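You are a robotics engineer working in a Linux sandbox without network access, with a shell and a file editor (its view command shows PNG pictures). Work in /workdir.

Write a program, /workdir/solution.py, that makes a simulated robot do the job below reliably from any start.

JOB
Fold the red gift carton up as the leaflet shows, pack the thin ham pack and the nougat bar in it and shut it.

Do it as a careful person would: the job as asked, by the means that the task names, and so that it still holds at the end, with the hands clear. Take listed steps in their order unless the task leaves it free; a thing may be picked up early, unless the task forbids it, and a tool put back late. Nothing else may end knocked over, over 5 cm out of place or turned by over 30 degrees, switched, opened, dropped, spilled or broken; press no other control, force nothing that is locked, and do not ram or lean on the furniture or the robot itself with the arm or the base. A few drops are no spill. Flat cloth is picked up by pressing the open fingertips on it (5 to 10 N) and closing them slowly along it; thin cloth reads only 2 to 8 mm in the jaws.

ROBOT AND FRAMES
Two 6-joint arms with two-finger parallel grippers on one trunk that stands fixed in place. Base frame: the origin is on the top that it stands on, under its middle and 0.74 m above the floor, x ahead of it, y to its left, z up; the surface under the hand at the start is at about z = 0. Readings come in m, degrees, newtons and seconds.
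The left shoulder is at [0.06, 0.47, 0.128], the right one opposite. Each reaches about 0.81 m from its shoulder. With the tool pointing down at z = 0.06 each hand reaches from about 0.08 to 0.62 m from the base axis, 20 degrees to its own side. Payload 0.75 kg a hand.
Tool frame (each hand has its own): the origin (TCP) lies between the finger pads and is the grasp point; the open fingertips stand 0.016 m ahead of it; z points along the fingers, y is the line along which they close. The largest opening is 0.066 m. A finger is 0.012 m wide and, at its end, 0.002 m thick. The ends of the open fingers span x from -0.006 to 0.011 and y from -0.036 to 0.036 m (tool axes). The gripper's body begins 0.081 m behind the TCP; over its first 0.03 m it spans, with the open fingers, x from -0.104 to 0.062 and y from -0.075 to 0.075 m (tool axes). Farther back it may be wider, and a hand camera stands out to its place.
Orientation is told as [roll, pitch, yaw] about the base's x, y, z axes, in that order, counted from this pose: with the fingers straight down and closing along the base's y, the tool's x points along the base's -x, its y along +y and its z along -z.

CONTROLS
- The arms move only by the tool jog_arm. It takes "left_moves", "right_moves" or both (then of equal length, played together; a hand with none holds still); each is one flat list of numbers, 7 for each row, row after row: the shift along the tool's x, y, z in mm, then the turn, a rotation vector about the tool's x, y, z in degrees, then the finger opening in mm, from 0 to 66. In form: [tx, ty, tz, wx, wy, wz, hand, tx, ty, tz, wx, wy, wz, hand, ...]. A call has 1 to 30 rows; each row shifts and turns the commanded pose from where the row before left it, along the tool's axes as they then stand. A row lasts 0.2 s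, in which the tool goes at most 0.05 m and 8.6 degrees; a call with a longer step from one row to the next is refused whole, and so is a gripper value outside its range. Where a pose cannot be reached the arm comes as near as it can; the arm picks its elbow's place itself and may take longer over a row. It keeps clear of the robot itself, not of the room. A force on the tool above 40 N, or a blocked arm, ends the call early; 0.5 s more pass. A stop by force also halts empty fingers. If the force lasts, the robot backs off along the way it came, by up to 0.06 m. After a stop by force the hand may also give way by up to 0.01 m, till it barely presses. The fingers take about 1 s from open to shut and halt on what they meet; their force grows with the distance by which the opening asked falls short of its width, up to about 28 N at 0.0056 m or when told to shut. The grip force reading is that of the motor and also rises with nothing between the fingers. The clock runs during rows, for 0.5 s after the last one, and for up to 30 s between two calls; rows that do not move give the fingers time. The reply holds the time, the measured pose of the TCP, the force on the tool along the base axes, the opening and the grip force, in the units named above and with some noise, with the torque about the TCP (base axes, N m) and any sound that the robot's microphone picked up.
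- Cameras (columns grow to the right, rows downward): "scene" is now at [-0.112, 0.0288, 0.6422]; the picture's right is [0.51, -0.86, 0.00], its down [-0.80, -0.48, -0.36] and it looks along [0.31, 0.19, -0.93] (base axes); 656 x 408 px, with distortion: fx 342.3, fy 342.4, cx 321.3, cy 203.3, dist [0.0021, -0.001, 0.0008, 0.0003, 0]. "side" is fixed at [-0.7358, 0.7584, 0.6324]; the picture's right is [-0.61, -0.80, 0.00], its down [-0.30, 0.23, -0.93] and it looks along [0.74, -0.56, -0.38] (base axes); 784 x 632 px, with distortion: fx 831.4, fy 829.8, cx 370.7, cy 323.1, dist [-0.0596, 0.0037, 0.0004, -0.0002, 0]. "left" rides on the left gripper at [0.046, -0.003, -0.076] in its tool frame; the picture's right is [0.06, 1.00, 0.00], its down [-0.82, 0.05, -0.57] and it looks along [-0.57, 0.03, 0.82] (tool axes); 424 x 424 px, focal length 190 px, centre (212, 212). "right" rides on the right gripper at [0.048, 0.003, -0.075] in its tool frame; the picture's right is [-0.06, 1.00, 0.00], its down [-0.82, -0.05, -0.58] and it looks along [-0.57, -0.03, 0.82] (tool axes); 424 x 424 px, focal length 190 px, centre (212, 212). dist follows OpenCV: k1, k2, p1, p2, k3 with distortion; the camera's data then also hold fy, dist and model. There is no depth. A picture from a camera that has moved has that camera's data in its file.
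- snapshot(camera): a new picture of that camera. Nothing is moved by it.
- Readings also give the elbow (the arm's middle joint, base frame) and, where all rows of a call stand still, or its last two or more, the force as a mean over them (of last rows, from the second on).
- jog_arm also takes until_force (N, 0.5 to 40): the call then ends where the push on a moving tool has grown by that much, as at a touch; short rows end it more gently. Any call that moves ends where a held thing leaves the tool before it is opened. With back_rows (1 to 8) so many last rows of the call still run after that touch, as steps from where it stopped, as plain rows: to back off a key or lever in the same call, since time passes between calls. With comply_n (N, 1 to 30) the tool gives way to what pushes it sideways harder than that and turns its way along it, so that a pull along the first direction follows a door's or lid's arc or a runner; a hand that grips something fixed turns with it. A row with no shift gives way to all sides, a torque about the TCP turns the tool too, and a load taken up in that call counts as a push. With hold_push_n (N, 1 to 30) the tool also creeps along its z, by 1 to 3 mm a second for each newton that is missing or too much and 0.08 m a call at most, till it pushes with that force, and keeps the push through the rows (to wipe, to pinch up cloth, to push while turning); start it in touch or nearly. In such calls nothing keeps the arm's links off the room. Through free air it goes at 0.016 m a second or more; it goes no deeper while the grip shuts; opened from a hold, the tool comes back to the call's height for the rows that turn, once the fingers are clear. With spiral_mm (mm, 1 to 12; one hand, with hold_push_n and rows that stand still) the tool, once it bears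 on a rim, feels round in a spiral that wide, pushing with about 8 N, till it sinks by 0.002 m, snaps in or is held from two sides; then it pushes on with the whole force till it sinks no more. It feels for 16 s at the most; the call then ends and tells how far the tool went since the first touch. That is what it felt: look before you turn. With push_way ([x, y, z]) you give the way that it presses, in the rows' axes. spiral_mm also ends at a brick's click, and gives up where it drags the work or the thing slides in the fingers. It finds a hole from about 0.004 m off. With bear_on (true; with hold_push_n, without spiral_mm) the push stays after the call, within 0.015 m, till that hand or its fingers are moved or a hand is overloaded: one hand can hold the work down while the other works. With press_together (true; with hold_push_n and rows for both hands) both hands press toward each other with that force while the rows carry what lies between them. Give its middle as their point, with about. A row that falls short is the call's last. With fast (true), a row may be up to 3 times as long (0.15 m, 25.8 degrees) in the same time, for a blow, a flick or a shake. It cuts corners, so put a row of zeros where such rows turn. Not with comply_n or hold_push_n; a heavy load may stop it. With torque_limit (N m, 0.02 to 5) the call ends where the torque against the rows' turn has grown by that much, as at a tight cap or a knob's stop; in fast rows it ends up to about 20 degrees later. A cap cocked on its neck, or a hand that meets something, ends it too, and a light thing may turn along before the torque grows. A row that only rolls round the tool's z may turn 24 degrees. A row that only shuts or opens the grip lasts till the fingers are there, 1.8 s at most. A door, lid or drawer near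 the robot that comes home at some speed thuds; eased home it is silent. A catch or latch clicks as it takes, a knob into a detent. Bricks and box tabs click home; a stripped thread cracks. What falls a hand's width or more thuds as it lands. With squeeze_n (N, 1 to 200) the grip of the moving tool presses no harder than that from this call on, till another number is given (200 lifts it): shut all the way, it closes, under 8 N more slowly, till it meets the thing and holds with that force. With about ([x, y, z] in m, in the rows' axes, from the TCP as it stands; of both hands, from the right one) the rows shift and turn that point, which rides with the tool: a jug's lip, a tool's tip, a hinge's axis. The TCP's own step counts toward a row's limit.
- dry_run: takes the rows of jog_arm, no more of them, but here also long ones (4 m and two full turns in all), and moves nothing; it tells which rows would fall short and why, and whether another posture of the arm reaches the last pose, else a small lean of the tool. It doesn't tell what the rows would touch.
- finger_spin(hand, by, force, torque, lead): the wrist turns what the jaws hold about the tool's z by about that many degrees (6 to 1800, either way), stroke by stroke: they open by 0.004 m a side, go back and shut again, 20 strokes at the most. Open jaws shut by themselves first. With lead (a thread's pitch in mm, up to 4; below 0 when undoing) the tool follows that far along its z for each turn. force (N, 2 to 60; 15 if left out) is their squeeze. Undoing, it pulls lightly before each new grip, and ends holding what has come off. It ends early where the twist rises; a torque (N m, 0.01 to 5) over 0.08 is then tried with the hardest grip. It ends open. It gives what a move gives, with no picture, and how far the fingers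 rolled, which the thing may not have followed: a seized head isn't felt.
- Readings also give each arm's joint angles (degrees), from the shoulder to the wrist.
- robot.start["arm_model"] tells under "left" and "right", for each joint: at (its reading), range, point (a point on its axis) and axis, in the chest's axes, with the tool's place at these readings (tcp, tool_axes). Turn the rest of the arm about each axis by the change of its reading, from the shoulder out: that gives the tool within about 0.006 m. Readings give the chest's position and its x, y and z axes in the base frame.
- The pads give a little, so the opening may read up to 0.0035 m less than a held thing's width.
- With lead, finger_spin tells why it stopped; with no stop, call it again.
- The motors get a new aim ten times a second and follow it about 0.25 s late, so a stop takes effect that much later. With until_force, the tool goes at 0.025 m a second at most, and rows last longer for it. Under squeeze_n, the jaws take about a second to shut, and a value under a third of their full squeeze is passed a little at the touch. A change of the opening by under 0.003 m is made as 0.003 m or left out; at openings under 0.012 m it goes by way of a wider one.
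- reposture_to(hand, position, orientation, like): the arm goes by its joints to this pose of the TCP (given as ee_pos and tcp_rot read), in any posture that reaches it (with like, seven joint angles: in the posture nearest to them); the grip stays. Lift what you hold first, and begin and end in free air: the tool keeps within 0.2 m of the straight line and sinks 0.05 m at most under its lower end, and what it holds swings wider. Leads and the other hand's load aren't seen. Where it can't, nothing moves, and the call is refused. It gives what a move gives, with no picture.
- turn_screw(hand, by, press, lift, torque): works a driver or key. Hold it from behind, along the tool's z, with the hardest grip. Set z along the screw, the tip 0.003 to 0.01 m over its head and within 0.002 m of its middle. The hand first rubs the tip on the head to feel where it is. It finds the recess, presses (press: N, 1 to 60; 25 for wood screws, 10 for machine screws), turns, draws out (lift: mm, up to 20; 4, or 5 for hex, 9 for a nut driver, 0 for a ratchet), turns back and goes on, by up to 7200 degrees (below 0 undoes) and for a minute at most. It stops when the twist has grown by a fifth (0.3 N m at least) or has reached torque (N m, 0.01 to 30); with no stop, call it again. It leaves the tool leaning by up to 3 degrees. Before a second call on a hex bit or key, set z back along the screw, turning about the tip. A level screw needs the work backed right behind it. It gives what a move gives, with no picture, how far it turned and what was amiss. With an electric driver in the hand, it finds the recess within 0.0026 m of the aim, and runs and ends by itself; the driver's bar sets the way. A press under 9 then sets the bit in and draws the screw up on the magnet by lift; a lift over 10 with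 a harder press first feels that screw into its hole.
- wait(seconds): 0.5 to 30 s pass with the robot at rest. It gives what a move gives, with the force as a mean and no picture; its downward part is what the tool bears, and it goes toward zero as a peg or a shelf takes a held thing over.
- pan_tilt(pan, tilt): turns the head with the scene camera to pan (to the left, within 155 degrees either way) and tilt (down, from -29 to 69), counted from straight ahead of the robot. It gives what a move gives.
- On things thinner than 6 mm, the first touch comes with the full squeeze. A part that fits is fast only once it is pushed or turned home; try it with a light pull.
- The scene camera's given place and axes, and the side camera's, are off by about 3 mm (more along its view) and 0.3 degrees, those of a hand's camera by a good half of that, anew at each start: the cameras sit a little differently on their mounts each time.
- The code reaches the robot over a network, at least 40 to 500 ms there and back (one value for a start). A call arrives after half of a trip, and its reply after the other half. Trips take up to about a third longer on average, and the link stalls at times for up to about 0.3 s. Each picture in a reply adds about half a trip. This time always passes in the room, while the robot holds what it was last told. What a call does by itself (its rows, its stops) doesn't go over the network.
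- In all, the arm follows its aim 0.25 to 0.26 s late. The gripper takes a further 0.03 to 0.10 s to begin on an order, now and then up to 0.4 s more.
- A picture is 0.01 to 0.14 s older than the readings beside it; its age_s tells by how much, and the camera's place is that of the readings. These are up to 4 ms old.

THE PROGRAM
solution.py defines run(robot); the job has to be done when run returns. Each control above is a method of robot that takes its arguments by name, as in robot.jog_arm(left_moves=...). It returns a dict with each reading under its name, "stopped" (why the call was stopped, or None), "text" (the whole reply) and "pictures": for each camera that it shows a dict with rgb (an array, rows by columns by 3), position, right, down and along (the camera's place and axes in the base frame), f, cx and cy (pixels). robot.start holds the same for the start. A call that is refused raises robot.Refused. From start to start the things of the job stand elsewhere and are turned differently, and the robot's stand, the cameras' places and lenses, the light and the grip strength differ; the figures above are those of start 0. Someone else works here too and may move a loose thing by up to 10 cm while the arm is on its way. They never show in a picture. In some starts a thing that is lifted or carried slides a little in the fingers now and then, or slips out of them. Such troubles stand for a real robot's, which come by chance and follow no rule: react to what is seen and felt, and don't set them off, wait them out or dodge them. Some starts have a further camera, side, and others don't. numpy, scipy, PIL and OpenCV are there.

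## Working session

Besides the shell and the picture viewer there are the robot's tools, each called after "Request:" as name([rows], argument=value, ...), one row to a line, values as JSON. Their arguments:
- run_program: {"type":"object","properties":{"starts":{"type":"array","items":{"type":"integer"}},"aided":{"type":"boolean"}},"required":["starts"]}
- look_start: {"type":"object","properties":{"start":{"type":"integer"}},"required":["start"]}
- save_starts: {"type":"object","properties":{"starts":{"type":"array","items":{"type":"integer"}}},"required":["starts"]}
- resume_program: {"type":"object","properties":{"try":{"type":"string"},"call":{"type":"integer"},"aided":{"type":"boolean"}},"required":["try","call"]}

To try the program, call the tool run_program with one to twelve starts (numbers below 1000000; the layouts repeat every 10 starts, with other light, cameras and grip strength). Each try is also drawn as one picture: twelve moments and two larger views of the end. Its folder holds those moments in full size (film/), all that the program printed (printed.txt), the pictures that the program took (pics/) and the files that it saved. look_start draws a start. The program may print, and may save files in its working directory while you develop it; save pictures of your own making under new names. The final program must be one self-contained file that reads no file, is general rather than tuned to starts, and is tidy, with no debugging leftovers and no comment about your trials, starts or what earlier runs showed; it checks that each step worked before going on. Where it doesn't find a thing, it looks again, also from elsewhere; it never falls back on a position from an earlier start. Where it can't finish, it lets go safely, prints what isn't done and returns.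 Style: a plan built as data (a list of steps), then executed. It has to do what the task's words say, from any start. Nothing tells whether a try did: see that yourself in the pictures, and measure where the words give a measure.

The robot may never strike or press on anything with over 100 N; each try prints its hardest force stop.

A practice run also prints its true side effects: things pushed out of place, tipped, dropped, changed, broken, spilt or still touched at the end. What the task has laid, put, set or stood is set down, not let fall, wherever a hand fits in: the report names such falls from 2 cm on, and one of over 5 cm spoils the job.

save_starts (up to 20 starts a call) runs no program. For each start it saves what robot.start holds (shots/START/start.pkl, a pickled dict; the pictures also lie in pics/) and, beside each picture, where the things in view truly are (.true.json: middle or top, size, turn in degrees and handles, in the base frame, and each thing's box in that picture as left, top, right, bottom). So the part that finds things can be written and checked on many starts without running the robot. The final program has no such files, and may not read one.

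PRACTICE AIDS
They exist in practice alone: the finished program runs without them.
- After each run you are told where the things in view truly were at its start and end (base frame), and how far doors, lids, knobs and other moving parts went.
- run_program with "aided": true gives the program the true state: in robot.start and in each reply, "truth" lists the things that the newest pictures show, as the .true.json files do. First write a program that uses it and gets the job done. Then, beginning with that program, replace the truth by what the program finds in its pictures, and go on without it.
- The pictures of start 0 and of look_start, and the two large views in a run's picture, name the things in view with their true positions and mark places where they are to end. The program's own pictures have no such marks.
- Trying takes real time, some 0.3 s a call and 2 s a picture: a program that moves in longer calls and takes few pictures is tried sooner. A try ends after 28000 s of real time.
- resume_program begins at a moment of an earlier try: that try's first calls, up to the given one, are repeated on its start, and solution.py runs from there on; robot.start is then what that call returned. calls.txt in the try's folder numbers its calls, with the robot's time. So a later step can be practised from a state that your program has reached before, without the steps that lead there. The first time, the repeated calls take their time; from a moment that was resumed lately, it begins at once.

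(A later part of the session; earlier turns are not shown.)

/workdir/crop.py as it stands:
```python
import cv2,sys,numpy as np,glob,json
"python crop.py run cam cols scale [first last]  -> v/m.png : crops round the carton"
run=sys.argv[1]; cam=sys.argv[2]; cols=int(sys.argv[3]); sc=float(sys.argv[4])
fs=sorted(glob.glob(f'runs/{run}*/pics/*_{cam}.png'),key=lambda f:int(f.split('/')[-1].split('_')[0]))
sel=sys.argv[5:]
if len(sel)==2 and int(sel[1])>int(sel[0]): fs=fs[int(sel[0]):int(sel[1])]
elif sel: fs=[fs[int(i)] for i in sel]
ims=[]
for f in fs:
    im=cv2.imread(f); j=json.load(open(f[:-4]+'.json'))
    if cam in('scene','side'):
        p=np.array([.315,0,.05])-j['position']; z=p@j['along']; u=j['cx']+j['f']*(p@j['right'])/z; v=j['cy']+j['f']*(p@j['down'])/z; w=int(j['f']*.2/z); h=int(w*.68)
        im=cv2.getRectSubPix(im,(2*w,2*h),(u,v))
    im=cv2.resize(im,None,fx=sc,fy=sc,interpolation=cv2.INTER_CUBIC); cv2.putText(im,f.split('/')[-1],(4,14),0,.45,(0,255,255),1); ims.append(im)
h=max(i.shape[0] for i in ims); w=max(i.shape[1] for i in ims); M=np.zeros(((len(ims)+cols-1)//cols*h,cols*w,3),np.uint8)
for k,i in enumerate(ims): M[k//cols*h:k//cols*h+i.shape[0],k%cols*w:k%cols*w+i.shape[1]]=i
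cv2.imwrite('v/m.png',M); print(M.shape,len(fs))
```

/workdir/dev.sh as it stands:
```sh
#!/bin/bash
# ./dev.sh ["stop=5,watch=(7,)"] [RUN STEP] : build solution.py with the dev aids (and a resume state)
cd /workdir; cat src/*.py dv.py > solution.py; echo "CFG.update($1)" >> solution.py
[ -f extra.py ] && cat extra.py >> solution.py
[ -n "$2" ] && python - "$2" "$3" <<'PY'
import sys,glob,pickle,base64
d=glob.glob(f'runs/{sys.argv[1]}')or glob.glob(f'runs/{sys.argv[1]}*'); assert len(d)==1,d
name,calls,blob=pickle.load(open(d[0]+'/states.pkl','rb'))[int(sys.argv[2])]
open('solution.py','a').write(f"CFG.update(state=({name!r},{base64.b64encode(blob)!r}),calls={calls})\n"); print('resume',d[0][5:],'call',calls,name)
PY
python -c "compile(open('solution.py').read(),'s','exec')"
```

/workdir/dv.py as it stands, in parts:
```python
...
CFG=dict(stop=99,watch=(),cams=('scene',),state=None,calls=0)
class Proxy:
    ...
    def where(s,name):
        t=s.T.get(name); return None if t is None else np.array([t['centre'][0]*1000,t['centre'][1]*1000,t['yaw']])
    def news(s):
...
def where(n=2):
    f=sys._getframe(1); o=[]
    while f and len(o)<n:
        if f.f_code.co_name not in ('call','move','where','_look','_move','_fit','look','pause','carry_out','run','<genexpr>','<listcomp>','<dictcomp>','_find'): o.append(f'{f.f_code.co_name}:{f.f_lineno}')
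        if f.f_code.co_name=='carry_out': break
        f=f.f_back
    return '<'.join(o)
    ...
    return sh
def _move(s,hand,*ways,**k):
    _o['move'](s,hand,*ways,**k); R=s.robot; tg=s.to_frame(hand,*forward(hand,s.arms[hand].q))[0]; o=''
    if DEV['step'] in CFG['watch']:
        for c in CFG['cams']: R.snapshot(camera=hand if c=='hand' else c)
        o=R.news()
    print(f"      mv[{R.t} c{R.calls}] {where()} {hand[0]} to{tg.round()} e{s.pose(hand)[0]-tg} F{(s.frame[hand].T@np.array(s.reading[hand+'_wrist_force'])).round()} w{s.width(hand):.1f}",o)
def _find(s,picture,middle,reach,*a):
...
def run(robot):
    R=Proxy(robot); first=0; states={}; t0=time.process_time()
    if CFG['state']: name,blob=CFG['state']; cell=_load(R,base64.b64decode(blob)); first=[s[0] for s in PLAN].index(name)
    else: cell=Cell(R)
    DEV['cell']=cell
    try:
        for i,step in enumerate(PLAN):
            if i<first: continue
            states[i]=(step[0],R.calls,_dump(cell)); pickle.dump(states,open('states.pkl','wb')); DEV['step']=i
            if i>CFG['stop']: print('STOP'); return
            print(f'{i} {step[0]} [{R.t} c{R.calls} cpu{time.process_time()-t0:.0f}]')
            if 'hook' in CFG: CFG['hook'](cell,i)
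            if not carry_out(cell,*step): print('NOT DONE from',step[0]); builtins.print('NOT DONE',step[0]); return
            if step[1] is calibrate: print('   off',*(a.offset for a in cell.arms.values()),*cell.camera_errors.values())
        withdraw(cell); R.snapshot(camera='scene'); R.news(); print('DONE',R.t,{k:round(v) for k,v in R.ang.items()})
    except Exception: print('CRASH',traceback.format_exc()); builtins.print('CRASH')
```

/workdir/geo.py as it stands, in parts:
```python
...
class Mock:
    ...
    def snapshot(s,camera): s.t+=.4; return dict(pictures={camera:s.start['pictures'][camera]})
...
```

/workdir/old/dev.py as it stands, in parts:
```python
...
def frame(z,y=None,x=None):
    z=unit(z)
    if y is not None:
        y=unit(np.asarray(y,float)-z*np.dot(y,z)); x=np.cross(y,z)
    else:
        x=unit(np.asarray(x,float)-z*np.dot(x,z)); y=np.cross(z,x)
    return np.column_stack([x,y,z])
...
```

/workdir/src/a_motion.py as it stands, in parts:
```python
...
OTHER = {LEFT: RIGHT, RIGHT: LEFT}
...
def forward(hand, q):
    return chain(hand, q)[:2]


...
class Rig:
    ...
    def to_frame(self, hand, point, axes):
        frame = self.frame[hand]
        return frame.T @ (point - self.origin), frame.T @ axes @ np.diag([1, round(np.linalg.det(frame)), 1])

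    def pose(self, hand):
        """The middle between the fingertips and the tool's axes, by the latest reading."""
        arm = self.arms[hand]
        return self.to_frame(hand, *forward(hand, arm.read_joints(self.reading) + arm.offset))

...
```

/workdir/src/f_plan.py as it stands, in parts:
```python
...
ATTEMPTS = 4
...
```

```bash
cd /workdir && grep -v "^      mv" runs/044_start0/log.txt | cut -c1-190
```

```text
0 find the blank [0.0 c0 cpu0]
1 calibrate roughly [17.1 c7 cpu2]
   look[17.1 c8] calibrate:751 err[-5.5  4.9  0.3] n296/0.99 
   look[107.8 c37] calibrate:754 err[-5.6  4.8  0.3] n295/0.99 
   off [ 1.5 -0.3  0.4 -2.1  2.1  3.7] [ 0.2 -0.1  0.1  0.7 -0.5  0.7] [ 1.6 -1.1 -3.6 -0.  -0.1  0. ] [-2.9  0.2 -1.3 -0.1 -0.1  0. ] [-2.5 -2.1 -1.4 -0.3  0.2  0.3]
2 put the nougat bar aside [107.8 c37 cpu5]
   look[107.8 c38] put_aside:868 err[-2.3 -1.6  0.6] n297/0.99 
   find[c39] locate:807 nougat bar r520 0.84 at[100.8 -55.5  70. ] err[-1.7  2.7  3. ]
   find[c43] pick:831 nougat bar r120 0.88 at[102.2 -51.7  70. ] err[2.3 2.9 3. ]
   find[c43] pick:832 nougat bar r8 0.92 at[102.  -54.9  68. ] err[-0.6  1.9  1. ]
   find[c52] locate:807 nougat bar r520 0.88 at[  92. -256.   90.] err[1. 0. 1.]
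3 put the ham pack aside [143.8 c52 cpu8]
   look[143.8 c53] put_aside:868 err[-2.3 -1.6  0.7] n297/0.99 
   find[c54] locate:807 ham pack r520 0.78 at[211.6 280.7 -10. ] err[-4.7 -5.1 -1. ]
   find[c57] pick:831 ham pack r120 0.81 at[212.3 284.7 -10. ] err[-4.6 -1.1 -1. ]
   find[c57] pick:832 ham pack r8 0.84 at[211.4 285.8  -8. ] err[-5.7 -0.1  1. ]
Attempt 1 to put the ham pack aside failed: the ham pack isn't in the hand.
   look[172.2 c65] put_aside:868 err[-2.3 -1.6  0.7] n297/0.99 
   find[c66] locate:807 ham pack r520 0.78 at[286.9 247.2 -10. ] err[-6.9 -1.8 -2. ]
   find[c69] pick:831 ham pack r120 0.81 at[286.9 247.2 -10. ] err[-6.9 -1.8 -2. ]
   find[c69] pick:832 ham pack r8 0.85 at[287.3 250.1  -8. ] err[-6.9  1.2  0. ]
   find[c78] locate:807 ham pack r520 0.89 at[ 88. 256. -90.] err[-0.9 -6.   1. ]
4 slide the blank between the arms [202.1 c78 cpu13]
   look[202.1 c79] slide_blank:957 err[-2.3 -1.7  0.7] n297/0.99 
   look[216.2 c84] slide_blank:978 err[-2.7 -2.   0.1] n265/0.94  moved[ 17.2 -29.4  -5. ]
   look[235.6 c89] slide_blank:978 err[-2.2 -1.5  0.3] n265/0.99  moved[-6.7 15.6 -1. ]
5 calibrate finely [246.2 c91 cpu14]
   look[246.2 c92] calibrate:751 err[-2.3 -1.5  0.2] n297/1.00 
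   look[406.4 c142] calibrate:754 err[-2.3 -1.4  0.3] n296/0.98 
   off [ 1.5 -0.3  0.4 -2.1  2.   3.7] [ 0.2 -0.   0.1  0.7 -0.5  0.7] [ 1.6 -1.3 -3.6  0.  -0.1  0. ] [-3.1  0.1 -1.6 -0.1 -0.1  0. ] [-2.7 -2.7 -2.  -0.3  0.1  0.3]
6 crease the back wall's hinge [406.4 c142 cpu21]
   look[420.7 c145] hold:1028<crease_back_hinge:1064 err[-2.2 -1.5  0.3] n186/0.93 
   look[424.4 c147] hold:1034<crease_back_hinge:1064 err[-2.1 -1.1  0.3] n176/0.94 
   look[440.1 c152] check_fold:1041<crease_back_hinge:1073 err[-3.3 -0.8  0.4] n165/0.94 ~floor:11  B=11 Lo=2 Ro=2 moved[2.1 1.9 0. ] tilt=11
7 raise the front wall [440.1 c152 cpu22]
   look[452.9 c157] raise_front_wall:1088 err[-2.4 -0.4  1. ] n180/0.91 ~B:10  F=18
   look[477.0 c162] check_fold:1041<raise_front_wall:1097 err[-1.8 -1.7  0.1] n294/0.95 ~B:11 ~F:63  F=85 Lfe=-6 Lo=0 Rfe=-6 Ro=0
Attempt 1 to raise the front wall failed: the front stands at 63 degrees.
   look[522.7 c176] raise_front_wall:1088 err[-2.2 -1.   0.1] n198/0.93 ~B:11  F=90 moved[1.5 6.9 5. ]
   look[546.5 c181] check_fold:1041<raise_front_wall:1097 err[-2.3 -0.9  0.2] n245/0.89 ~B:11 ~F:59  F=87 Lfe=-12 Rfe=-12
Attempt 2 to raise the front wall failed: the front stands at 59 degrees.
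   look[591.6 c195] raise_front_wall:1088 err[-2.  -0.8  0.8] n179/0.87 ~B:11  F=94 moved[2.9 5.6 2. ]
   look[615.4 c200] check_fold:1041<raise_front_wall:1097 err[-2.7 -0.5  0.9] n242/0.86 ~B:11 ~F:59  F=87
Attempt 3 to raise the front wall failed: the front stands at 59 degrees.
   look[659.6 c214] raise_front_wall:1088 err[-2.9 -0.2  0.3] n193/0.91 ~B:11  F=93 moved[3.5 7.5 4. ]
   look[683.1 c219] check_fold:1041<raise_front_wall:1097 err[-2.5 -0.8  0.5] n238/0.88 ~B:10 ~F:83  F=87 Lfe=-13 Rfe=-13
8 raise the back wall [683.1 c219 cpu25]
   look[692.5 c222] hold:1028<raise_back_wall:1107 err[-1.1  9.1  0.3] n167/0.69 ~lid:-9  moved[-1.7  1.5  0. ] tilt=11
   look[696.9 c224] hold:1034<raise_back_wall:1107 err[-2.4 -1.1  0.6] n230/0.89 ~B:10 
   look[750.6 c237] check_fold:1041<raise_back_wall:1121 err[-2.9 -0.9  0.4] n229/0.87 ~B:80 ~lid:11  B=81 lid=10 Lt=2
9 fold the right back ear in [750.6 c237 cpu25]
   look[758.5 c240] hold:1028<fold_ear:1133 err[-3.2 -0.2  0.5] n208/0.89 ~B:80 ~lid:10 
   look[762.7 c242] hold:1034<fold_ear:1133 err[-3.2 -1.2  0.5] n227/0.90 ~B:80 ~lid:9 
   look[781.5 c248] check_fold:1041<fold_ear:1142 err[-3.1 -1.2  0.5] n227/0.89 ~B:79 ~lid:7 ~Rbe:90  B=77 Rbe=90
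10 fold the right front ear in [781.5 c248 cpu26]
   look[781.5 c249] hold:1034<fold_ear:1133 err[-3.2 -1.2  0.5] n231/0.90 ~B:79 ~lid:7 
   look[798.1 c255] check_fold:1041<fold_ear:1142 err[-3.3 -1.   0.5] n234/0.94 ~B:79 ~lid:7 ~Rfe:89  F=80 Rfe=91
11 lift the right end flap [798.1 c255 cpu27]
   look[798.1 c256] hold:1034<lift_end_flap:1152 err[-3.2 -1.   0.5] n234/0.93 ~B:79 ~lid:6 
   look[816.8 c262] check_fold:1041<lift_end_flap:1161 err[-3.2 -0.9  0.5] n235/0.94 ~B:79 ~lid:7 ~Rt:19  Rt=9 Ri=13
12 close the right end [816.8 c262 cpu27]
   look[825.8 c265] hold:1028<close_end:1174 err[-3.3 -0.7  0.5] n244/0.91 ~B:78 ~lid:8 
   look[829.5 c267] hold:1034<close_end:1174 err[-3.2 -0.8  0.6] n221/0.90 ~B:79 ~lid:6 
      !! 869.5 jog_arm close_end:1191 heard: click 
   look[873.7 c281] check_fold:1041<close_end:1198 err[-3.7 -0.3  0.1] n177/0.87 ~B:88 ~lid:8 ~Ro:88  F=88 B=88 Ro=90 Rt=83 Ri=96
13 fold the left back ear in [873.7 c281 cpu28]
   look[884.7 c285] hold:1028<fold_ear:1133 err[-2.7 -0.3  0.3] n236/0.94 ~B:88 ~lid:8 
   look[889.0 c287] hold:1034<fold_ear:1133 err[-2.2  0.   0.3] n192/0.94 ~B:89 ~lid:8  moved[-2.9  0.8  0. ]
   look[908.7 c293] check_fold:1041<fold_ear:1142 err[-2.8 -0.6  0.4] n191/0.88 ~B:88 ~lid:9 ~Lbe:89  Lbe=88
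14 fold the left front ear in [908.7 c293 cpu29]
   look[908.7 c294] hold:1034<fold_ear:1133 err[-2.8 -0.6  0.4] n191/0.88 ~B:88 ~lid:10 
   look[931.2 c301] check_fold:1041<fold_ear:1142 err[-2.9 -0.1  0.5] n190/0.92 ~B:88 ~lid:9 ~Lfe:89  Lfe=88
15 lift the left end flap [931.2 c301 cpu29]
   look[931.2 c302] hold:1034<lift_end_flap:1152 err[-2.9 -0.1  0.4] n191/0.93 ~B:88 ~lid:9 
   look[952.0 c308] check_fold:1041<lift_end_flap:1161 err[-2.8  0.2  0.6] n195/0.92 ~B:88 ~lid:9 ~Lt:13  Lo=6 Lt=30
16 close the left end [952.0 c308 cpu30]
   look[960.7 c311] hold:1028<close_end:1174 err[-2.3  0.2  0.9] n234/0.94 ~B:89 ~lid:8  Lo=0 Lt=13
   look[964.0 c313] hold:1034<close_end:1174 err[-2.6  0.1  0.8] n219/0.91 ~B:89 ~lid:8  Rt=95 Ri=85
      !! 973.3 jog_arm close_end:1178 stopped in row 16 (right hand): the force on the tool passed its limit at 40 N (the readings are from after the stop); the commanded pose is now the mea
Attempt 1 to close the left end failed: a move was stopped (stopped in row 16 (right hand): the force on the tool passed its limit at 40 N (the readings are from after the stop); the command
   look[994.3 c322] hold:1028<close_end:1174 err[-2.1  1.   0.3] n174/0.70 ~B:89 ~lid:8  Lo=46 Lt=18 moved[39.9 10.   2. ]
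   look[997.6 c324] hold:1034<close_end:1174 err[-2.2  1.1  0.3] n173/0.69 ~B:89 ~lid:8 
Attempt 2 to close the left end failed: the holding hand is off its spot.
   look[1012.4 c330] hold:1028<close_end:1174 err[-2.1  1.   0.2] n176/0.71 ~B:89 ~lid:8 
   look[1015.7 c332] hold:1034<close_end:1174 err[-2.2  1.1  0.3] n173/0.70 ~B:89 ~lid:8 
Attempt 3 to close the left end failed: the holding hand is off its spot.
   look[1030.1 c338] hold:1028<close_end:1174 err[-2.1  1.1  0.3] n173/0.69 ~B:89 ~lid:8 
   look[1033.2 c340] hold:1034<close_end:1174 err[-2.1  1.1  0.3] n171/0.69 ~B:89 ~lid:9 
Attempt 4 to close the left end failed: the holding hand is off its spot.
NOT DONE from close the left end
```

View /workdir/runs/044_start0/film.png

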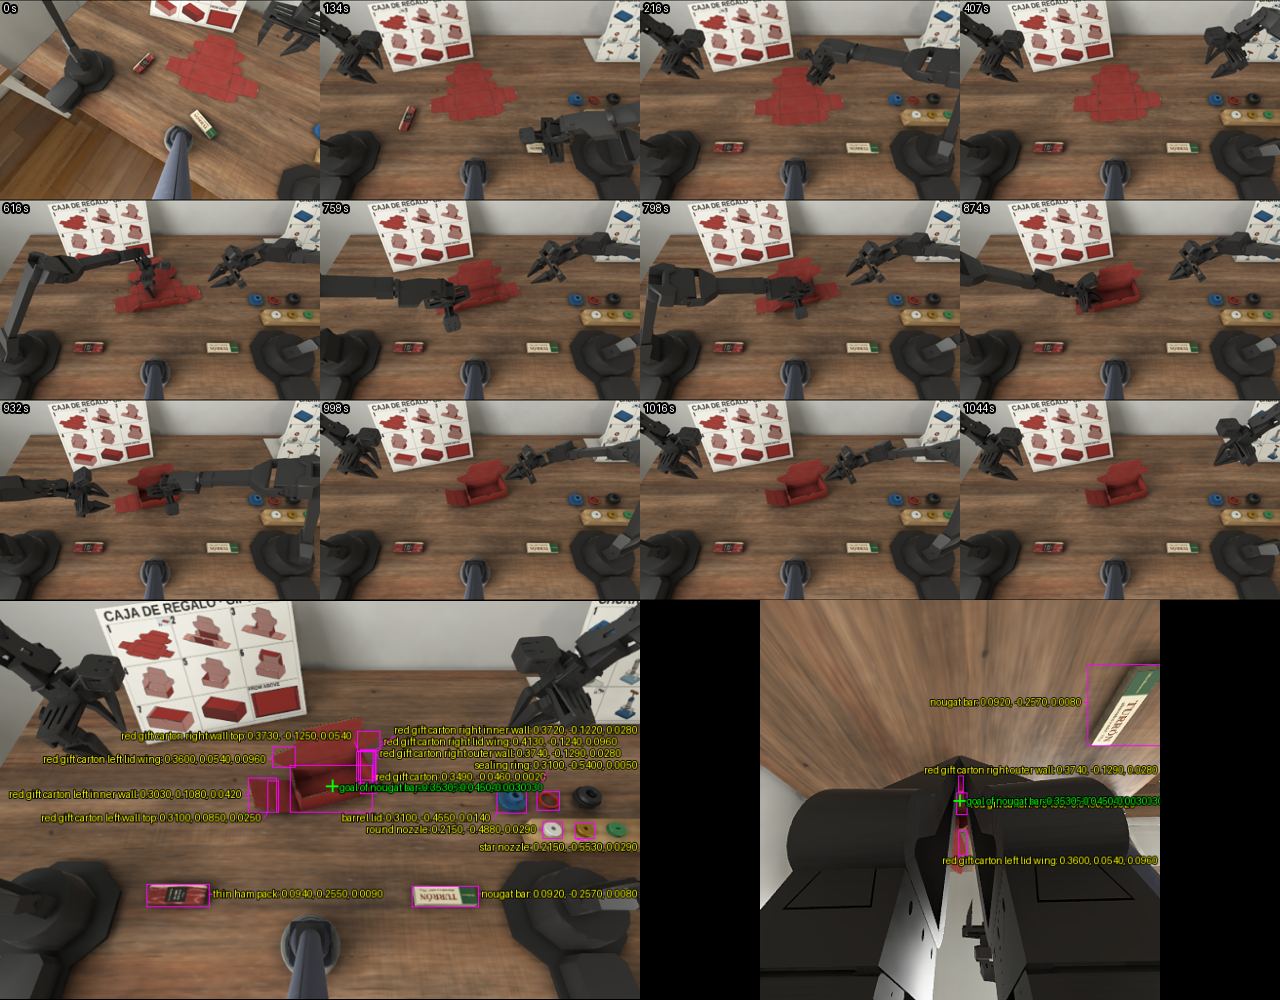

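```bash
cd /workdir && sed -n '/^11 lift/,/^13 fold/p;/^15 lift/,/Attempt 2/p' runs/044_start0/log.txt | cut -c1-170; sed -n '/^4 slide/,/^5 cal/p' runs/044_start0/log.txt | cut -c1-170; cat w2.py | tail -32
```

```text
11 lift the right end flap [798.1 c255 cpu27]
   look[798.1 c256] hold:1034<lift_end_flap:1152 err[-3.2 -1.   0.5] n234/0.93 ~B:79 ~lid:6 
      mv[807.8 c258] lift_end_flap:1153 r to[177. -18.   3.] e[-1.2 -2.   0.1] F[10. -4.  6.] w41.8 
      mv[811.4 c259] lift_end_flap:1156 r to[156. -18.  48.] e[ 0.2 -1.4 -1.3] F[ 4.  1. -1.] w41.4 
      mv[816.8 c261] lift_end_flap:1159 r to[240. -18.  63.] e[ 0.8 -0.8  2. ] F[-2.  3. -0.] w40.7 
   look[816.8 c262] check_fold:1041<lift_end_flap:1161 err[-3.2 -0.9  0.5] n235/0.94 ~B:79 ~lid:7 ~Rt:19  Rt=9 Ri=13
12 close the right end [816.8 c262 cpu27]
      mv[821.0 c263] release:1012<hold:1025 l to[120. -50. 100.] e[1.9 0.3 0.4] F[-4.  1.  0.] w0.0 
      mv[825.8 c264] hold:1026<close_end:1174 l to[110. -30. 100.] e[ 1.5 -1.  -0.6] F[-2.  2. -0.] w0.0 
   look[825.8 c265] hold:1028<close_end:1174 err[-3.3 -0.7  0.5] n244/0.91 ~B:78 ~lid:8 
      mv[829.5 c266] hold:1031<close_end:1174 l to[74. -0.  3.] e[-0.2  0.2  2.6] F[-5.  0. 24.] w0.0 
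   look[829.5 c267] hold:1034<close_end:1174 err[-3.2 -0.8  0.6] n221/0.90 ~B:79 ~lid:6 
      mv[833.6 c268] close_end:1176 r to[165.  -0.  20.] e[-0.8 -0.3 -0.9] F[ 1. -4.  1.] w48.6 
      mv[837.6 c269] close_end:1178 r to[54. -1. 94.] e[ 3.  -0.4 -1.2] F[ 3. -3.  0.] w30.0 
      mv[840.6 c270] close_end:1180 r to[45. -0. 58.] e[-2.8 -0.2  2.3] F[-4.  4.  1.] w0.0 
      mv[844.0 c271] close_end:1182 r to[77.  0. 65.] e[-1.9 -0.8  1.2] F[-4.  3.  1.] w62.3 
      mv[846.1 c272] close_end:1183 r to[66.  1. 45.] e[0.6 1.5 2.6] F[ 2. -2.  2.] w49.8 
      mv[849.1 c273] close_end:1184 r to[75.  0. 13.] e[3.6 5.9 4.5] F[1. 2. 5.] w28.9 
      mv[851.4 c274] close_end:1186 r to[82. -0. 14.] e[0.4 3.1 2.2] F[-4.  6.  0.] w8.7 
      mv[854.3 c275] close_end:1187 r to[82. -0. 14.] e[0.6 2.2 1.9] F[-5.  6.  6.] w8.7 
      mv[858.6 c276] close_end:1188 r to[130. -50. 100.] e[-2.   0.1  1.1] F[-3.  3. -1.] w28.1 
      !! 869.5 jog_arm close_end:1191 heard: click 
      mv[869.5 c278] close_end:1191 r to[74. -5. 59.] e[-1.9 -3.9  0.6] F[ 0.  0. 23.] w0.0 
      mv[871.9 c279] close_end:1193 r to[130. -40. 100.] e[-2.1 -0.8  0.1] F[-2.  3. -2.] w0.0 
      mv[873.7 c280] rest:1017<close_end:1194 r to[200. -45. 115.] e[-0.7 -1.1  2. ] F[-1.  0. -2.] w0.0 
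   look[873.7 c281] check_fold:1041<close_end:1198 err[-3.7 -0.3  0.1] n177/0.87 ~B:88 ~lid:8 ~Ro:88  F=88 B=88 Ro=90 Rt=83 Ri=96
13 fold the left back ear in [873.7 c281 cpu28]
15 lift the left end flap [931.2 c301 cpu29]
   look[931.2 c302] hold:1034<lift_end_flap:1152 err[-2.9 -0.1  0.4] n191/0.93 ~B:88 ~lid:9 
      mv[943.0 c304] lift_end_flap:1153 l to[177. -18.   3.] e[-2.1 -0.9  1.1] F[11. -2.  6.] w41.8 
      mv[946.6 c305] lift_end_flap:1156 l to[156. -18.  48.] e[ 1.2  0.6 -0.7] F[ 7. -1.  1.] w41.0 
      mv[952.0 c307] lift_end_flap:1159 l to[240. -18.  63.] e[ 0.6 -1.5 -0.1] F[-3.  1. -0.] w40.7 
   look[952.0 c308] check_fold:1041<lift_end_flap:1161 err[-2.8  0.2  0.6] n195/0.92 ~B:88 ~lid:9 ~Lt:13  Lo=6 Lt=30
16 close the left end [952.0 c308 cpu30]
      mv[956.1 c309] release:1012<hold:1025 r to[120. -50. 100.] e[-1.6 -1.3  2.1] F[-3.  2.  0.] w0.0 
      mv[960.7 c310] hold:1026<close_end:1174 r to[130. -40. 100.] e[-0.5 -2.7 -1. ] F[-0. -0.  1.] w0.0 
   look[960.7 c311] hold:1028<close_end:1174 err[-2.3  0.2  0.9] n234/0.94 ~B:89 ~lid:8  Lo=0 Lt=13
      mv[964.0 c312] hold:1031<close_end:1174 r to[74. -5. 59.] e[-1.5 -1.8 -0.6] F[-1.  4. 26.] w0.0 
   look[964.0 c313] hold:1034<close_end:1174 err[-2.6  0.1  0.8] n219/0.91 ~B:89 ~lid:8  Rt=95 Ri=85
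      mv[969.2 c314] close_end:1176 l to[165.  -0.  20.] e[2.9 0.1 0.1] F[ 3. -1.  1.] w49.8 
      !! 973.3 jog_arm close_end:1178 stopped in row 16 (right hand): the force on the tool passed its limit at 40 N (the readings are from after the stop); the commanded
Attempt 1 to close the left end failed: a move was stopped (stopped in row 16 (right hand): the force on the tool passed its limit at 40 N (the readings are from after th
      mv[974.9 c316] withdraw:1370 l to[80. 13. 84.] e[1.4 2.8 5.4] F[-0.  1. -2.] w40.3 
      mv[976.6 c317] withdraw:1372 l to[107.   0. 147.] e[ 2.2  3.6 12.1] F[ 1.  0. -2.] w39.9 
      mv[983.0 c318] park:687<withdraw:1373 l to[340.  10. 190.] e[ 2.1 -0.4  6.4] F[-1.  2.  2.] w39.9 
      mv[985.6 c319] release:1012<withdraw:1366 r to[130. -40. 100.] e[14.9 18.6 32.8] F[-1.  4. -1.] w0.0 
      mv[990.0 c320] park:687<withdraw:1373 r to[340.  10. 190.] e[14.1  8.3 19.2] F[ 0.  1. -2.] w0.0 
      mv[994.3 c321] hold:1026<close_end:1174 r to[130. -40. 100.] e[16.2 20.5 33.2] F[1. 1. 2.] w0.0 
   look[994.3 c322] hold:1028<close_end:1174 err[-2.1  1.   0.3] n174/0.70 ~B:89 ~lid:8  Lo=46 Lt=18 moved[39.9 10.   2. ]
      mv[997.6 c323] hold:1031<close_end:1174 r to[74. -5. 59.] e[17.5 10.8  6.8] F[1. 0. 1.] w0.0 
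   look[997.6 c324] hold:1034<close_end:1174 err[-2.2  1.1  0.3] n173/0.69 ~B:89 ~lid:8 
Attempt 2 to close the left end failed: the holding hand is off its spot.
4 slide the blank between the arms [202.1 c78 cpu13]
   look[202.1 c79] slide_blank:957 err[-2.3 -1.7  0.7] n297/0.99 
      mv[216.2 c82] slide_blank:976 r to[ 349. -104.   60.] e[ 1.5  0.  -2.8] F[ 0. -0. -3.] w0.0 
   look[216.2 c84] slide_blank:978 err[-2.7 -2.   0.1] n265/0.94  moved[ 17.2 -29.4  -5. ]
      mv[224.1 c85] park:687<slide_blank:973 r to[340.  10. 190.] e[-1.8  0.4  0. ] F[-1.  3.  2.] w0.0 
      mv[235.6 c87] slide_blank:976 l to[362.  56.  60.] e[-0.1  0.3 -2.9] F[-0.  0. -1.] w0.0 
   look[235.6 c89] slide_blank:978 err[-2.2 -1.5  0.3] n265/0.99  moved[-6.7 15.6 -1. ]
      mv[246.2 c91] park:687<slide_blank:962 l to[340.  10. 190.] e[-0.1 -0.2 -1.6] F[-1.  2.  2.] w0.0 
5 calibrate finely [246.2 c91 cpu14]
OUT=(1,0,0); IN=(-1,0,0)
def tilt(camera,out,front): return aim(camera,np.hypot(out,front),np.degrees(np.arctan2(-front,out)))
def ear(d,P,way,wall,name):
    J=(0,way,0)
    def at(x,depth,z,lean=54,**k): return To((x,way*(depth-43.5-z*cos(wall)),z),aim(0,lean,0),jaw=J,**k)
    d.move({P:[at(150,-22,50,gap=48,free=True),at(112,-20,12)]}); d.assume(**{name:90})
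    d.move({P:[at(112,-6,12,speed=60),at(111,8,12,speed=40),at(104,21,12,speed=40),at(92,29,13,speed=50)]}); d.look('half '+name,hands=(P,)); d.assume(**{name:170})
    d.move({P:[at(78,29,18,57,speed=50),at(66,24,24,60,speed=50),at(62,15,24,60,speed=50),To((61,way*(5.5-43.5-24*cos(wall)),24),gap=14,seconds=.8)]}); d.look('pinch '+name,hands=(P,))
    d.pause(2); d.assume(**{name:90})
    d.move({P:[at(64,22,24,60,gap=44,seconds=.8),at(125,22,24,60)]}); d.look('free')
def lift_end(d,P,n):
    y=-18; A=tilt(-90,10,0)
    def arc(r,a,x0=142): return (x0+r*cos(a),y,1.5+r*sin(a))
    d.move({P:[To((170,-10,90)),To((225,-18,80),A,40,jaw=OUT,free=True),To((207,y,10),jaw=OUT),To((207,y,0),jaw=OUT,speed=40),To(push=(0,0,-5),seconds=.4),To((197,y,0),jaw=OUT,push=(-11,0,-5),seconds=1)]}); d.look('pushed',hands=(P,))
    d.move({P:[To(arc(55,a),jaw=OUT,push=(-f*cos(a)-u*sin(a),0,u*cos(a)-f*sin(a)),speed=30) for a,f,u in ((3,9,.5),(12,8,2),(25,7,2),(40,6,2),(52,5,2))]}); d.look('lifted',hands=(P,)); d.pause(1.5)
    d.move({P:[To(arc(57,30),jaw=OUT,push=(-1,0,0),speed=40),To((212,y,25),jaw=OUT,push=(0,0,0))]}); d.look('released'); d.assume(**{n+'i':20})
def close_end(d,P,n):
    y=0
    def outer(r,a): return (85.6+r*cos(a),y,1.5+r*sin(a))
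    def inner(r,a): return (79-r*sin(a),y,54.6+r*cos(a))
    d.move({P:[To((215,y,25),tilt(-90,34,0),50,jaw=OUT),To((212,y,7),jaw=OUT),To((186,y,6),jaw=OUT,speed=40)]}); d.look('under',hands=(P,)); d.assume(**{n+'o':45})
    d.move({P:[To(outer(94,12),jaw=OUT,speed=40),To(outer(88,28),jaw=OUT,speed=60),To(outer(88,45),tilt(-90,34,10),40,jaw=OUT,speed=60)]}); d.look('45',hands=(P,)); d.assume(**{n+'o':90})
    d.move({P:[To(outer(88,62),tilt(-90,32,12),34,jaw=OUT,speed=60),To(outer(88,80),tilt(-90,30,12),30,jaw=OUT,speed=60),To(inner(34,20),jaw=OUT,speed=60)]}); d.look('90',hands=(P,)); d.assume(**{n+'i':45,n+'t':45})
    d.move({P:[To(inner(34,50),jaw=OUT,speed=40),To(inner(34,85),tilt(-90,25,14),26,jaw=OUT,speed=30),To(inner(34,85),gap=0,jaw=OUT,seconds=.8)]}); d.look('flat',hands=(P,)); d.assume(**{n+'i':20,n+'t':55})
    d.move({P:[To(inner(35,70),tilt(-90,3,16),0,speed=60),To(inner(35,70),gap=62,jaw=IN,seconds=1.8)]}); d.look('open',hands=(P,))
    d.move({P:[To(inner(35,76),tilt(-90,24,16),62,jaw=IN,speed=60),To(inner(35,90),gap=49,jaw=IN,seconds=.8)]}); d.look('astride',hands=(P,)); d.assume(**{n+'i':70,n+'t':70})
    d.move({P:[To(inner(37,112),tilt(-90,16,18),46,jaw=IN,speed=30),To(inner(41,135),tilt(-90,8,18),40,jaw=IN,speed=30),To(inner(44,155),tilt(-90,5,20),29,jaw=IN,speed=30)]}); d.look('down',hands=(P,)); d.assume(**{n+'i':90,n+'t':90})
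    d.move({P:[To((82.3,y,14),tilt(-90,3,20),0,seconds=1.6)]}); d.look('pinched',hands=(P,)); print(d.reading.keys())
    d.move({P:[To(push=(0,0,-8),seconds=1)]}); d.look('pressed',hands=(P,))
    d.move({P:[To(push=(0,0,0)),To(gap=28,seconds=.8),To((82.3,y-20,80),speed=60)]}); d.look('free')
```

```bash
cd /workdir && python - <<'EOF'
s=open('dv.py').read()
s=s.replace("""def _move(s,hand,*ways,**k):
""","""def _move(s,hand,*ways,**k):
    n=CFG.get('split')
    if n and DEV['step'] in CFG['watch'] and len(ways)>n and where(1).split(':')[0] not in ('hold','release','rest','park'):
        for i in range(0,len(ways),n): _move(s,hand,*ways[i:i+n],**k)
        return
""")
s=s.replace("""    if DEV['step'] in CFG['watch']:
        for c in CFG['cams']: R.snapshot(camera=hand if c=='hand' else c)
        o=R.news()""","""    if DEV['step'] in CFG['watch'] and where(1).split(':')[0] not in ('release','rest','park','withdraw'):
        for c in CFG['cams']: R.snapshot(camera=hand if c=='hand' else c)
        o=R.news(); h=OTHER[hand]
        if s.holds[h]: o+=f" |H e{s.pose(h)[0]-s.to_frame(h,*forward(h,s.arms[h].q))[0]} F{(s.frame[h].T@np.array(s.reading[h+'_wrist_force'])).round()}\"""")
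s=s.replace("    DEV['cell']=cell\n","    DEV['cell']=cell; globals()['ATTEMPTS']=CFG.get('attempts',ATTEMPTS)\n")
open('dv.py','w').write(s)
EOF
./dev.sh "stop=16,watch=(16,),cams=('side',),split=1,attempts=1" 044 16; cat runs/044_start0/calls.txt | sed -n '305,312p'
```

```text
resume 044_start0 call 308 close the left end
305 946.6 s jog_arm
306 949.8 s wait
307 952.0 s jog_arm
308 952.3 s snapshot
309 956.1 s jog_arm
310 960.7 s jog_arm
311 961.0 s snapshot
312 964.0 s jog_arm
```

Request:
resume_program(try="044_start0", call=308, aided=true)

```text
start 0: the program ran to its end; ended at 1063 s after 82 calls; force stops 0; side effects: none; picture: runs/045_start0/film.png
truly, at the start (base frame, m): red gift carton middle [0.316, 0.006, 0.002], turned -80.0 degrees; thin ham pack middle [0.217, 0.285, 0.009], turned -9.0 degrees; red gift carton inside top [0.32, 0.006, 0.003], turned -80.0 degrees; nougat bar middle [0.104, -0.055, 0.008], turned 67.0 degrees; red gift carton right outer wall middle [0.336, -0.105, 0.002], turned to -0.0 degrees (shut 90.0, open 0.0); red gift carton right wall top middle [0.341, -0.135, 0.002], turned to -0.0 degrees (shut 90.0, open 0.0); red gift carton right inner wall middle [0.346, -0.163, 0.002], turned to -0.0 degrees (shut 90.0, open 0.0); red gift carton right back ear middle [0.401, -0.082, 0.002], turned to 0.0 degrees (shut 90.0, open 0.0); red gift carton right front ear middle [0.267, -0.106, 0.002], turned to -0.0 degrees (shut 90.0, open 0.0); red gift carton back wall middle [0.385, 0.018, 0.002], turned to -0.0 degrees (shut 90.0, open 0.0); red gift carton front wall middle [0.247, -0.007, 0.002], turned to 0.0 degrees (shut 90.0, open 0.0); gift box leaflet middle [0.626, 0.24, 0.133],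 turned -75.0 degrees; red gift carton right lid wing middle [0.469, -0.062, 0.002], turned to 0.0 degrees (shut 90.0, open 0.0); red gift carton lid middle [0.452, 0.03, 0.002], turned to -0.0 degrees (shut 90.0, open 0.0); red gift carton left inner wall middle [0.286, 0.174, 0.002], turned to -0.0 degrees (shut 90.0, open 0.0); red gift carton left lid wing middle [0.435, 0.122, 0.002], turned to 0.0 degrees (shut 90.0, open 0.0)
truly, at the end (base frame, m): red gift carton middle [0.339, -0.025, 0.002], turned -80.0 degrees; thin ham pack middle [0.094, 0.255, 0.009], turned -91.0 degrees; red gift carton inside top [0.343, -0.024, 0.003], turned -80.0 degrees; nougat bar middle [0.092, -0.257, 0.008], turned 89.0 degrees; barrel lid middle [0.31, -0.455, 0.014], turned -90.0 degrees; round nozzle middle [0.215, -0.488, 0.029], turned -90.0 degrees; red gift carton left inner wall middle [0.311, 0.125, 0.054], turned to -33.9 degrees (shut 90.0, open 0.0); red gift carton right lid wing middle [0.395, -0.11, 0.096], turned to 1.0 degrees (shut 90.0, open 0.0); red gift carton right wall top middle [0.354, -0.106, 0.054], turned to 95.1 degrees (shut 90.0, open 0.0); sealing ring middle [0.31, -0.54, 0.005], turned -90.0 degrees; star nozzle middle [0.215, -0.553, 0.029], turned -90.0 degrees; red gift carton left wall top middle [0.316, 0.102, 0.038], turned to 26.3 degrees (shut 90.0, open 0.0); red gift carton left lid wing middle [0.362, 0.074, 0.096], turned to -1.0 degrees (shut 90.0, open 0.0); red gift carton right outer wall middle [0.354, -0.11, 0.028], turned to 89.5 degrees (shut 90.0, open 0.0); red gift carton right inner wall middle [0.353, -0.103, 0.028], turned to 85.3 degrees (shut 90.0, open 0.0); red gift carton left outer wall middle [0.32,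 0.08, 0.018], turned to 38.2 degrees (shut 90.0, open 0.0)
truly, parts that move: red gift carton right outer wall turns from 90 (shut) to 0 (open) degrees: -0 at the start, -0 to 90.6 on the way, 89.5 at the end; red gift carton right wall top turns from 90 (shut) to 0 (open) degrees: -0 at the start, -0.1 to 95.4 on the way, 95.1 at the end; red gift carton right inner wall turns from 90 (shut) to 0 (open) degrees: -0 at the start, -0 to 109.2 on the way, 85.3 at the end; red gift carton right back ear turns from 90 (shut) to 0 (open) degrees: 0 at the start, -1.1 to 158.5 on the way, 89.3 at the end; red gift carton right front ear turns from 90 (shut) to 0 (open) degrees: -0 at the start, -27.9 to 159.4 on the way, 89.3 at the end; red gift carton back wall turns from 90 (shut) to 0 (open) degrees: -0 at the start, -0 to 88.9 on the way, 88.9 at the end; red gift carton front wall turns from 90 (shut) to 0 (open) degrees: 0 at the start, 0 to 146.4 on the way, 88.7 at the end; red gift carton right lid wing turns from 90 (shut) to 0 (open) degrees: 0 at the start, 0 to 1.3 on the way, 1 at the end
NOT DONE close the left end
```

```bash
cd /workdir; cut -c1-190 runs/045_start0/log.txt | sed 's/      mv//; s/close_end:[0-9]* //' | head -42; python crop.py 045 side 5 0.9 3 28
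```

```text
16 close the left end [952.3 c308 cpu0]
[956.0 c309] release:1012<hold:1025 r to[120. -50. 100.] e[-2.2 -1.3  1.6] F[-3.  4. -0.] w0.0 
[960.6 c311] hold:1026<r to[130. -40. 100.] e[-1.1 -2.3 -0.3] F[-1.  1.  3.] w0.0  F=89 B=89 lid=9 Lfe=88 Lbe=88 Lt=13 Rfe=89 Rbe=89 Ro=90 Rt=83 Ri=97
   look[960.6 c312] hold:1028<err[-3.1  0.2  0.8] n229/0.93 ~B:89 ~lid:8 
[964.5 c314] hold:1031<r to[74. -5. 59.] e[-1.1 -1.  -0.8] F[-1.  4. 24.] w0.0  Rt=95 Ri=85
   look[964.5 c315] hold:1034<err[-2.6  0.5  0.7] n220/0.92 ~B:89 ~lid:9 
[968.6 c317] l to[214.  -0.  74.] e[ 1.1 -0.  -0.2] F[-3.  1.  0.] w49.8  |H e[-1.3 -1.1 -0.8] F[-1.  3. 26.]
[970.2 c319] l to[194.  -0.  39.] e[ 0.7  0.7 -1.9] F[3. 0. 1.] w49.8  |H e[-1.4 -1.2 -0.8] F[ 0.  4. 27.]
[971.6 c321] l to[191.  -0.  21.] e[ 0.4  1.3 -0. ] F[-1. -0.  1.] w49.8  |H e[-1.4 -1.2 -0.8] F[-0.  3. 26.]
[973.5 c323] l to[165.  -0.  20.] e[2.5 0.2 0.7] F[ 3. -1.  1.] w49.8  Li=2 |H e[-1.5 -1.3 -0.8] F[-0.  4. 26.]
[975.2 c325] l to[157.   0.  35.] e[ 3.   0.3 -0.6] F[ 2.  0. -3.] w49.8  Lo=6 Lt=20 Li=5 |H e[-1.6 -1.3 -0.8] F[-0.  4. 27.]
[977.0 c327] l to[143.  -0.  57.] e[ 2.9  0.7 -1.9] F[ 1.  0. -3.] w49.8  Lo=14 Lt=26 Li=8 |H e[-1.5 -1.3 -0.9] F[ 1.  3. 26.]
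[978.5 c329] l to[131.  -1.  75.] e[ 3.1  0.4 -1.4] F[-0. -0. -1.] w40.7  Lo=30 |H e[-1.5 -1.4 -0.9] F[ 1.  3. 27.]
[980.2 c331] l to[112.  -1.  88.] e[ 2.7  1.  -2.3] F[ 5. -0.  1.] w34.2  Lo=49 |H e[-1.5 -1.4 -0.8] F[-0.  3. 27.]
[982.0 c333] l to[88. -1. 96.] e[14.5  8.4 -8.3] F[24. -3.  4.] w32.7  Lo=55 Li=4 moved[ 3.   3.3 -2. ] |H e[ 0.9 -0.6 -1. ] F[ 6. -1. 29.]
[984.2 c335] l to[54. -1. 94.] e[19.9 17.1 -7.9] F[31. -2.  9.] w33.8  Lo=58 Li=-2 moved[26.5  8.2  0. ] |H e[14.2  6.3 -5.2] F[13. -0. 30.]
[986.0 c337] l to[40. -1. 84.] e[ 2.   2.4 -0.8] F[ 5. -1.  1.] w30.4  Lo=88 Lt=16 Li=2 |H e[13.9  6.3 -5.4] F[ 9.  2. 26.]
[988.0 c339] l to[33. -1. 63.] e[ 1.3  3.  13.9] F[18. -3. 18.] w28.1  Lfe=111 Lbe=112 Lo=91 Lt=66 Li=-49 |H e[13.8  6.2 -5.5] F[ 9.  2. 27.]
[990.0 c341] l to[45. -0. 58.] e[5.1 4.9 6.6] F[ 5. -0.  6.] w3.4  Lt=56 Li=-76 |H e[13.8  6.3 -5.5] F[11.  1. 28.]
[992.0 c343] l to[46.  0. 67.] e[ 4.8  5.4 -3.7] F[ 8.  0. -1.] w3.0  Lfe=96 Lbe=97 Lt=40 Li=-43 |H e[13.8  6.2 -5.5] F[ 8.  2. 26.]
[995.0 c345] l to[77.  0. 65.] e[ 1.4 -0.8 -1. ] F[-4.  1.  0.] w62.3  Lfe=88 Lbe=88 Lo=54 Lt=37 Li=-31 |H e[13.5  5.9 -5.3] F[ 7.  2. 26.]
[996.7 c347] l to[73.  2. 51.] e[ 0.8  1.2 -0.1] F[-4. -0. -1.] w62.3  Lo=50 Lt=36 |H e[13.4  5.9 -5.3] F[ 7.  1. 26.]
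[998.7 c349] l to[66.  1. 45.] e[ 1.6  0.7 -1. ] F[ 4.  1. -0.] w49.4  |H e[13.2  5.9 -5.3] F[ 7.  3. 25.]
[1000.4 c351] l to[67.  1. 35.] e[ 0.6  1.4 -0.6] F[3. 0. 0.] w46.4  Lo=54 |H e[13.1  5.8 -5.3] F[ 7.  3. 26.]
[1002.2 c353] l to[70.  0. 23.] e[ 1.6  0.1 -2.3] F[ 4. -0. -0.] w40.7  Lo=57 |H e[13.   5.9 -5.3] F[ 6.  3. 25.]
[1004.4 c355] l to[75.  0. 13.] e[-6.1  0.1  4.7] F[1. 1. 3.] w28.5  Lfe=86 Lt=53 moved[-3.4 -1.3  0. ] |H e[10.   4.1 -5.3] F[ 5.  2. 25.]
[1007.2 c357] l to[82. -0. 14.] e[-13.8  -6.1   7.4] F[-10.  -1.  -2.] w6.8  Lfe=89 Lo=88 Lt=39 Li=-59 moved[-9.6 -6.   0. ] |H e[ 0.4 -2.  -5.5] F[-2.  3. 22.]
[1009.3 c359] l to[82. -0. 14.] e[-13.   -6.6   7.3] F[-9.  0.  4.] w6.5  |H e[-0.2 -2.3 -5.5] F[-2.  4. 23.]
[1011.5 c361] l to[82. -0. 14.] e[-13.   -6.7   7.3] F[-10.   1.   6.] w6.5  |H e[-0.4 -2.7 -5.3] F[-1.  3. 23.]
[1013.2 c363] l to[82. -0. 14.] e[-12.3  -7.2   7.6] F[-9. -1. -2.] w6.5  moved[-2.2 -0.5  0. ] |H e[-0.9 -3.2 -5.2] F[-1.  3. 23.]
[1015.2 c365] l to[82. -0. 14.] e[-6.8 -6.6  7.1] F[-1. -1.  3.] w28.1  Lo=86 Lt=36 Li=-54 |H e[-1.1 -3.2 -5.2] F[-1.  2. 23.]
[1017.6 c367] l to[ 82. -20.  80.] e[1.6 0.9 0.1] F[ 0. -0. -2.] w28.5  Lfe=86 Lo=67 Lt=39 Li=-27 |H e[-1.1 -3.3 -5.2] F[-0.  2. 24.]
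[1019.3 c369] l to[130. -50. 100.] e[0.8 1.3 0.1] F[-3.  1.  1.] w28.1  lid=7 Lt=36 Li=-30 |H e[-1.1 -3.4 -5.2] F[-0.  2. 24.]
[1032.4 c372] l to[130. -40. 100.] e[ 1.4 -2.4 -0.7] F[-2.  1. -2.] w0.0  |H e[-1.2 -3.7 -5.3] F[-1.  2. 24.]
[1034.2 c374] l to[74. -5. 70.] e[ 2.9 -0.6 -1.3] F[ 2. -1.  2.] w0.0  Lo=38 Li=-26 moved[ 1.4  1.7 -2. ] |H e[-1.1 -3.8 -5.5] F[ 0.  1. 24.]
[1035.8 c376] l to[74. -5. 59.] e[ 2.7  0.2 -0.2] F[-0. -1.  2.] w0.0  Lt=31 Li=-30 |H e[-1.1 -3.8 -5.5] F[ 0.  2. 26.]
[1037.9 c378] l to[74. -5. 59.] e[ 16.1  -4.5 -31.7] F[-2. -0.  2.] w0.0  Lo=24 Lt=26 Li=-34 |H e[-1.1 -3.8 -5.5] F[ 1.  2. 25.]
[1039.6 c380] l to[74. -5. 59.] e[  6.3  -3.  -15.7] F[ 0. -0. -3.] w0.0  Lo=34 |H e[-1.1 -3.9 -5.5] F[ 0.  2. 24.]
[1041.2 c382] l to[76. -5. 75.] e[ 1.8 -0.4 -2.5] F[-1.  1. -2.] w0.0  Lo=38 |H e[-1.1 -3.9 -5.5] F[-0.  2. 25.]
[1043.0 c384] l to[130. -40. 100.] e[0.7 0.8 1.1] F[-3.  1. -2.] w0.0  |H e[-1.1 -3.9 -5.5] F[-0.  2. 24.]
[1047.7 c385] rest:1017<l to[200. -45. 115.] e[-0.  -0.5  0.4] F[-4.  1. -1.] w0.0 
Attempt 1 to close the left end failed: the left end hasn't clicked home.
(710, 1055, 3) 25
```

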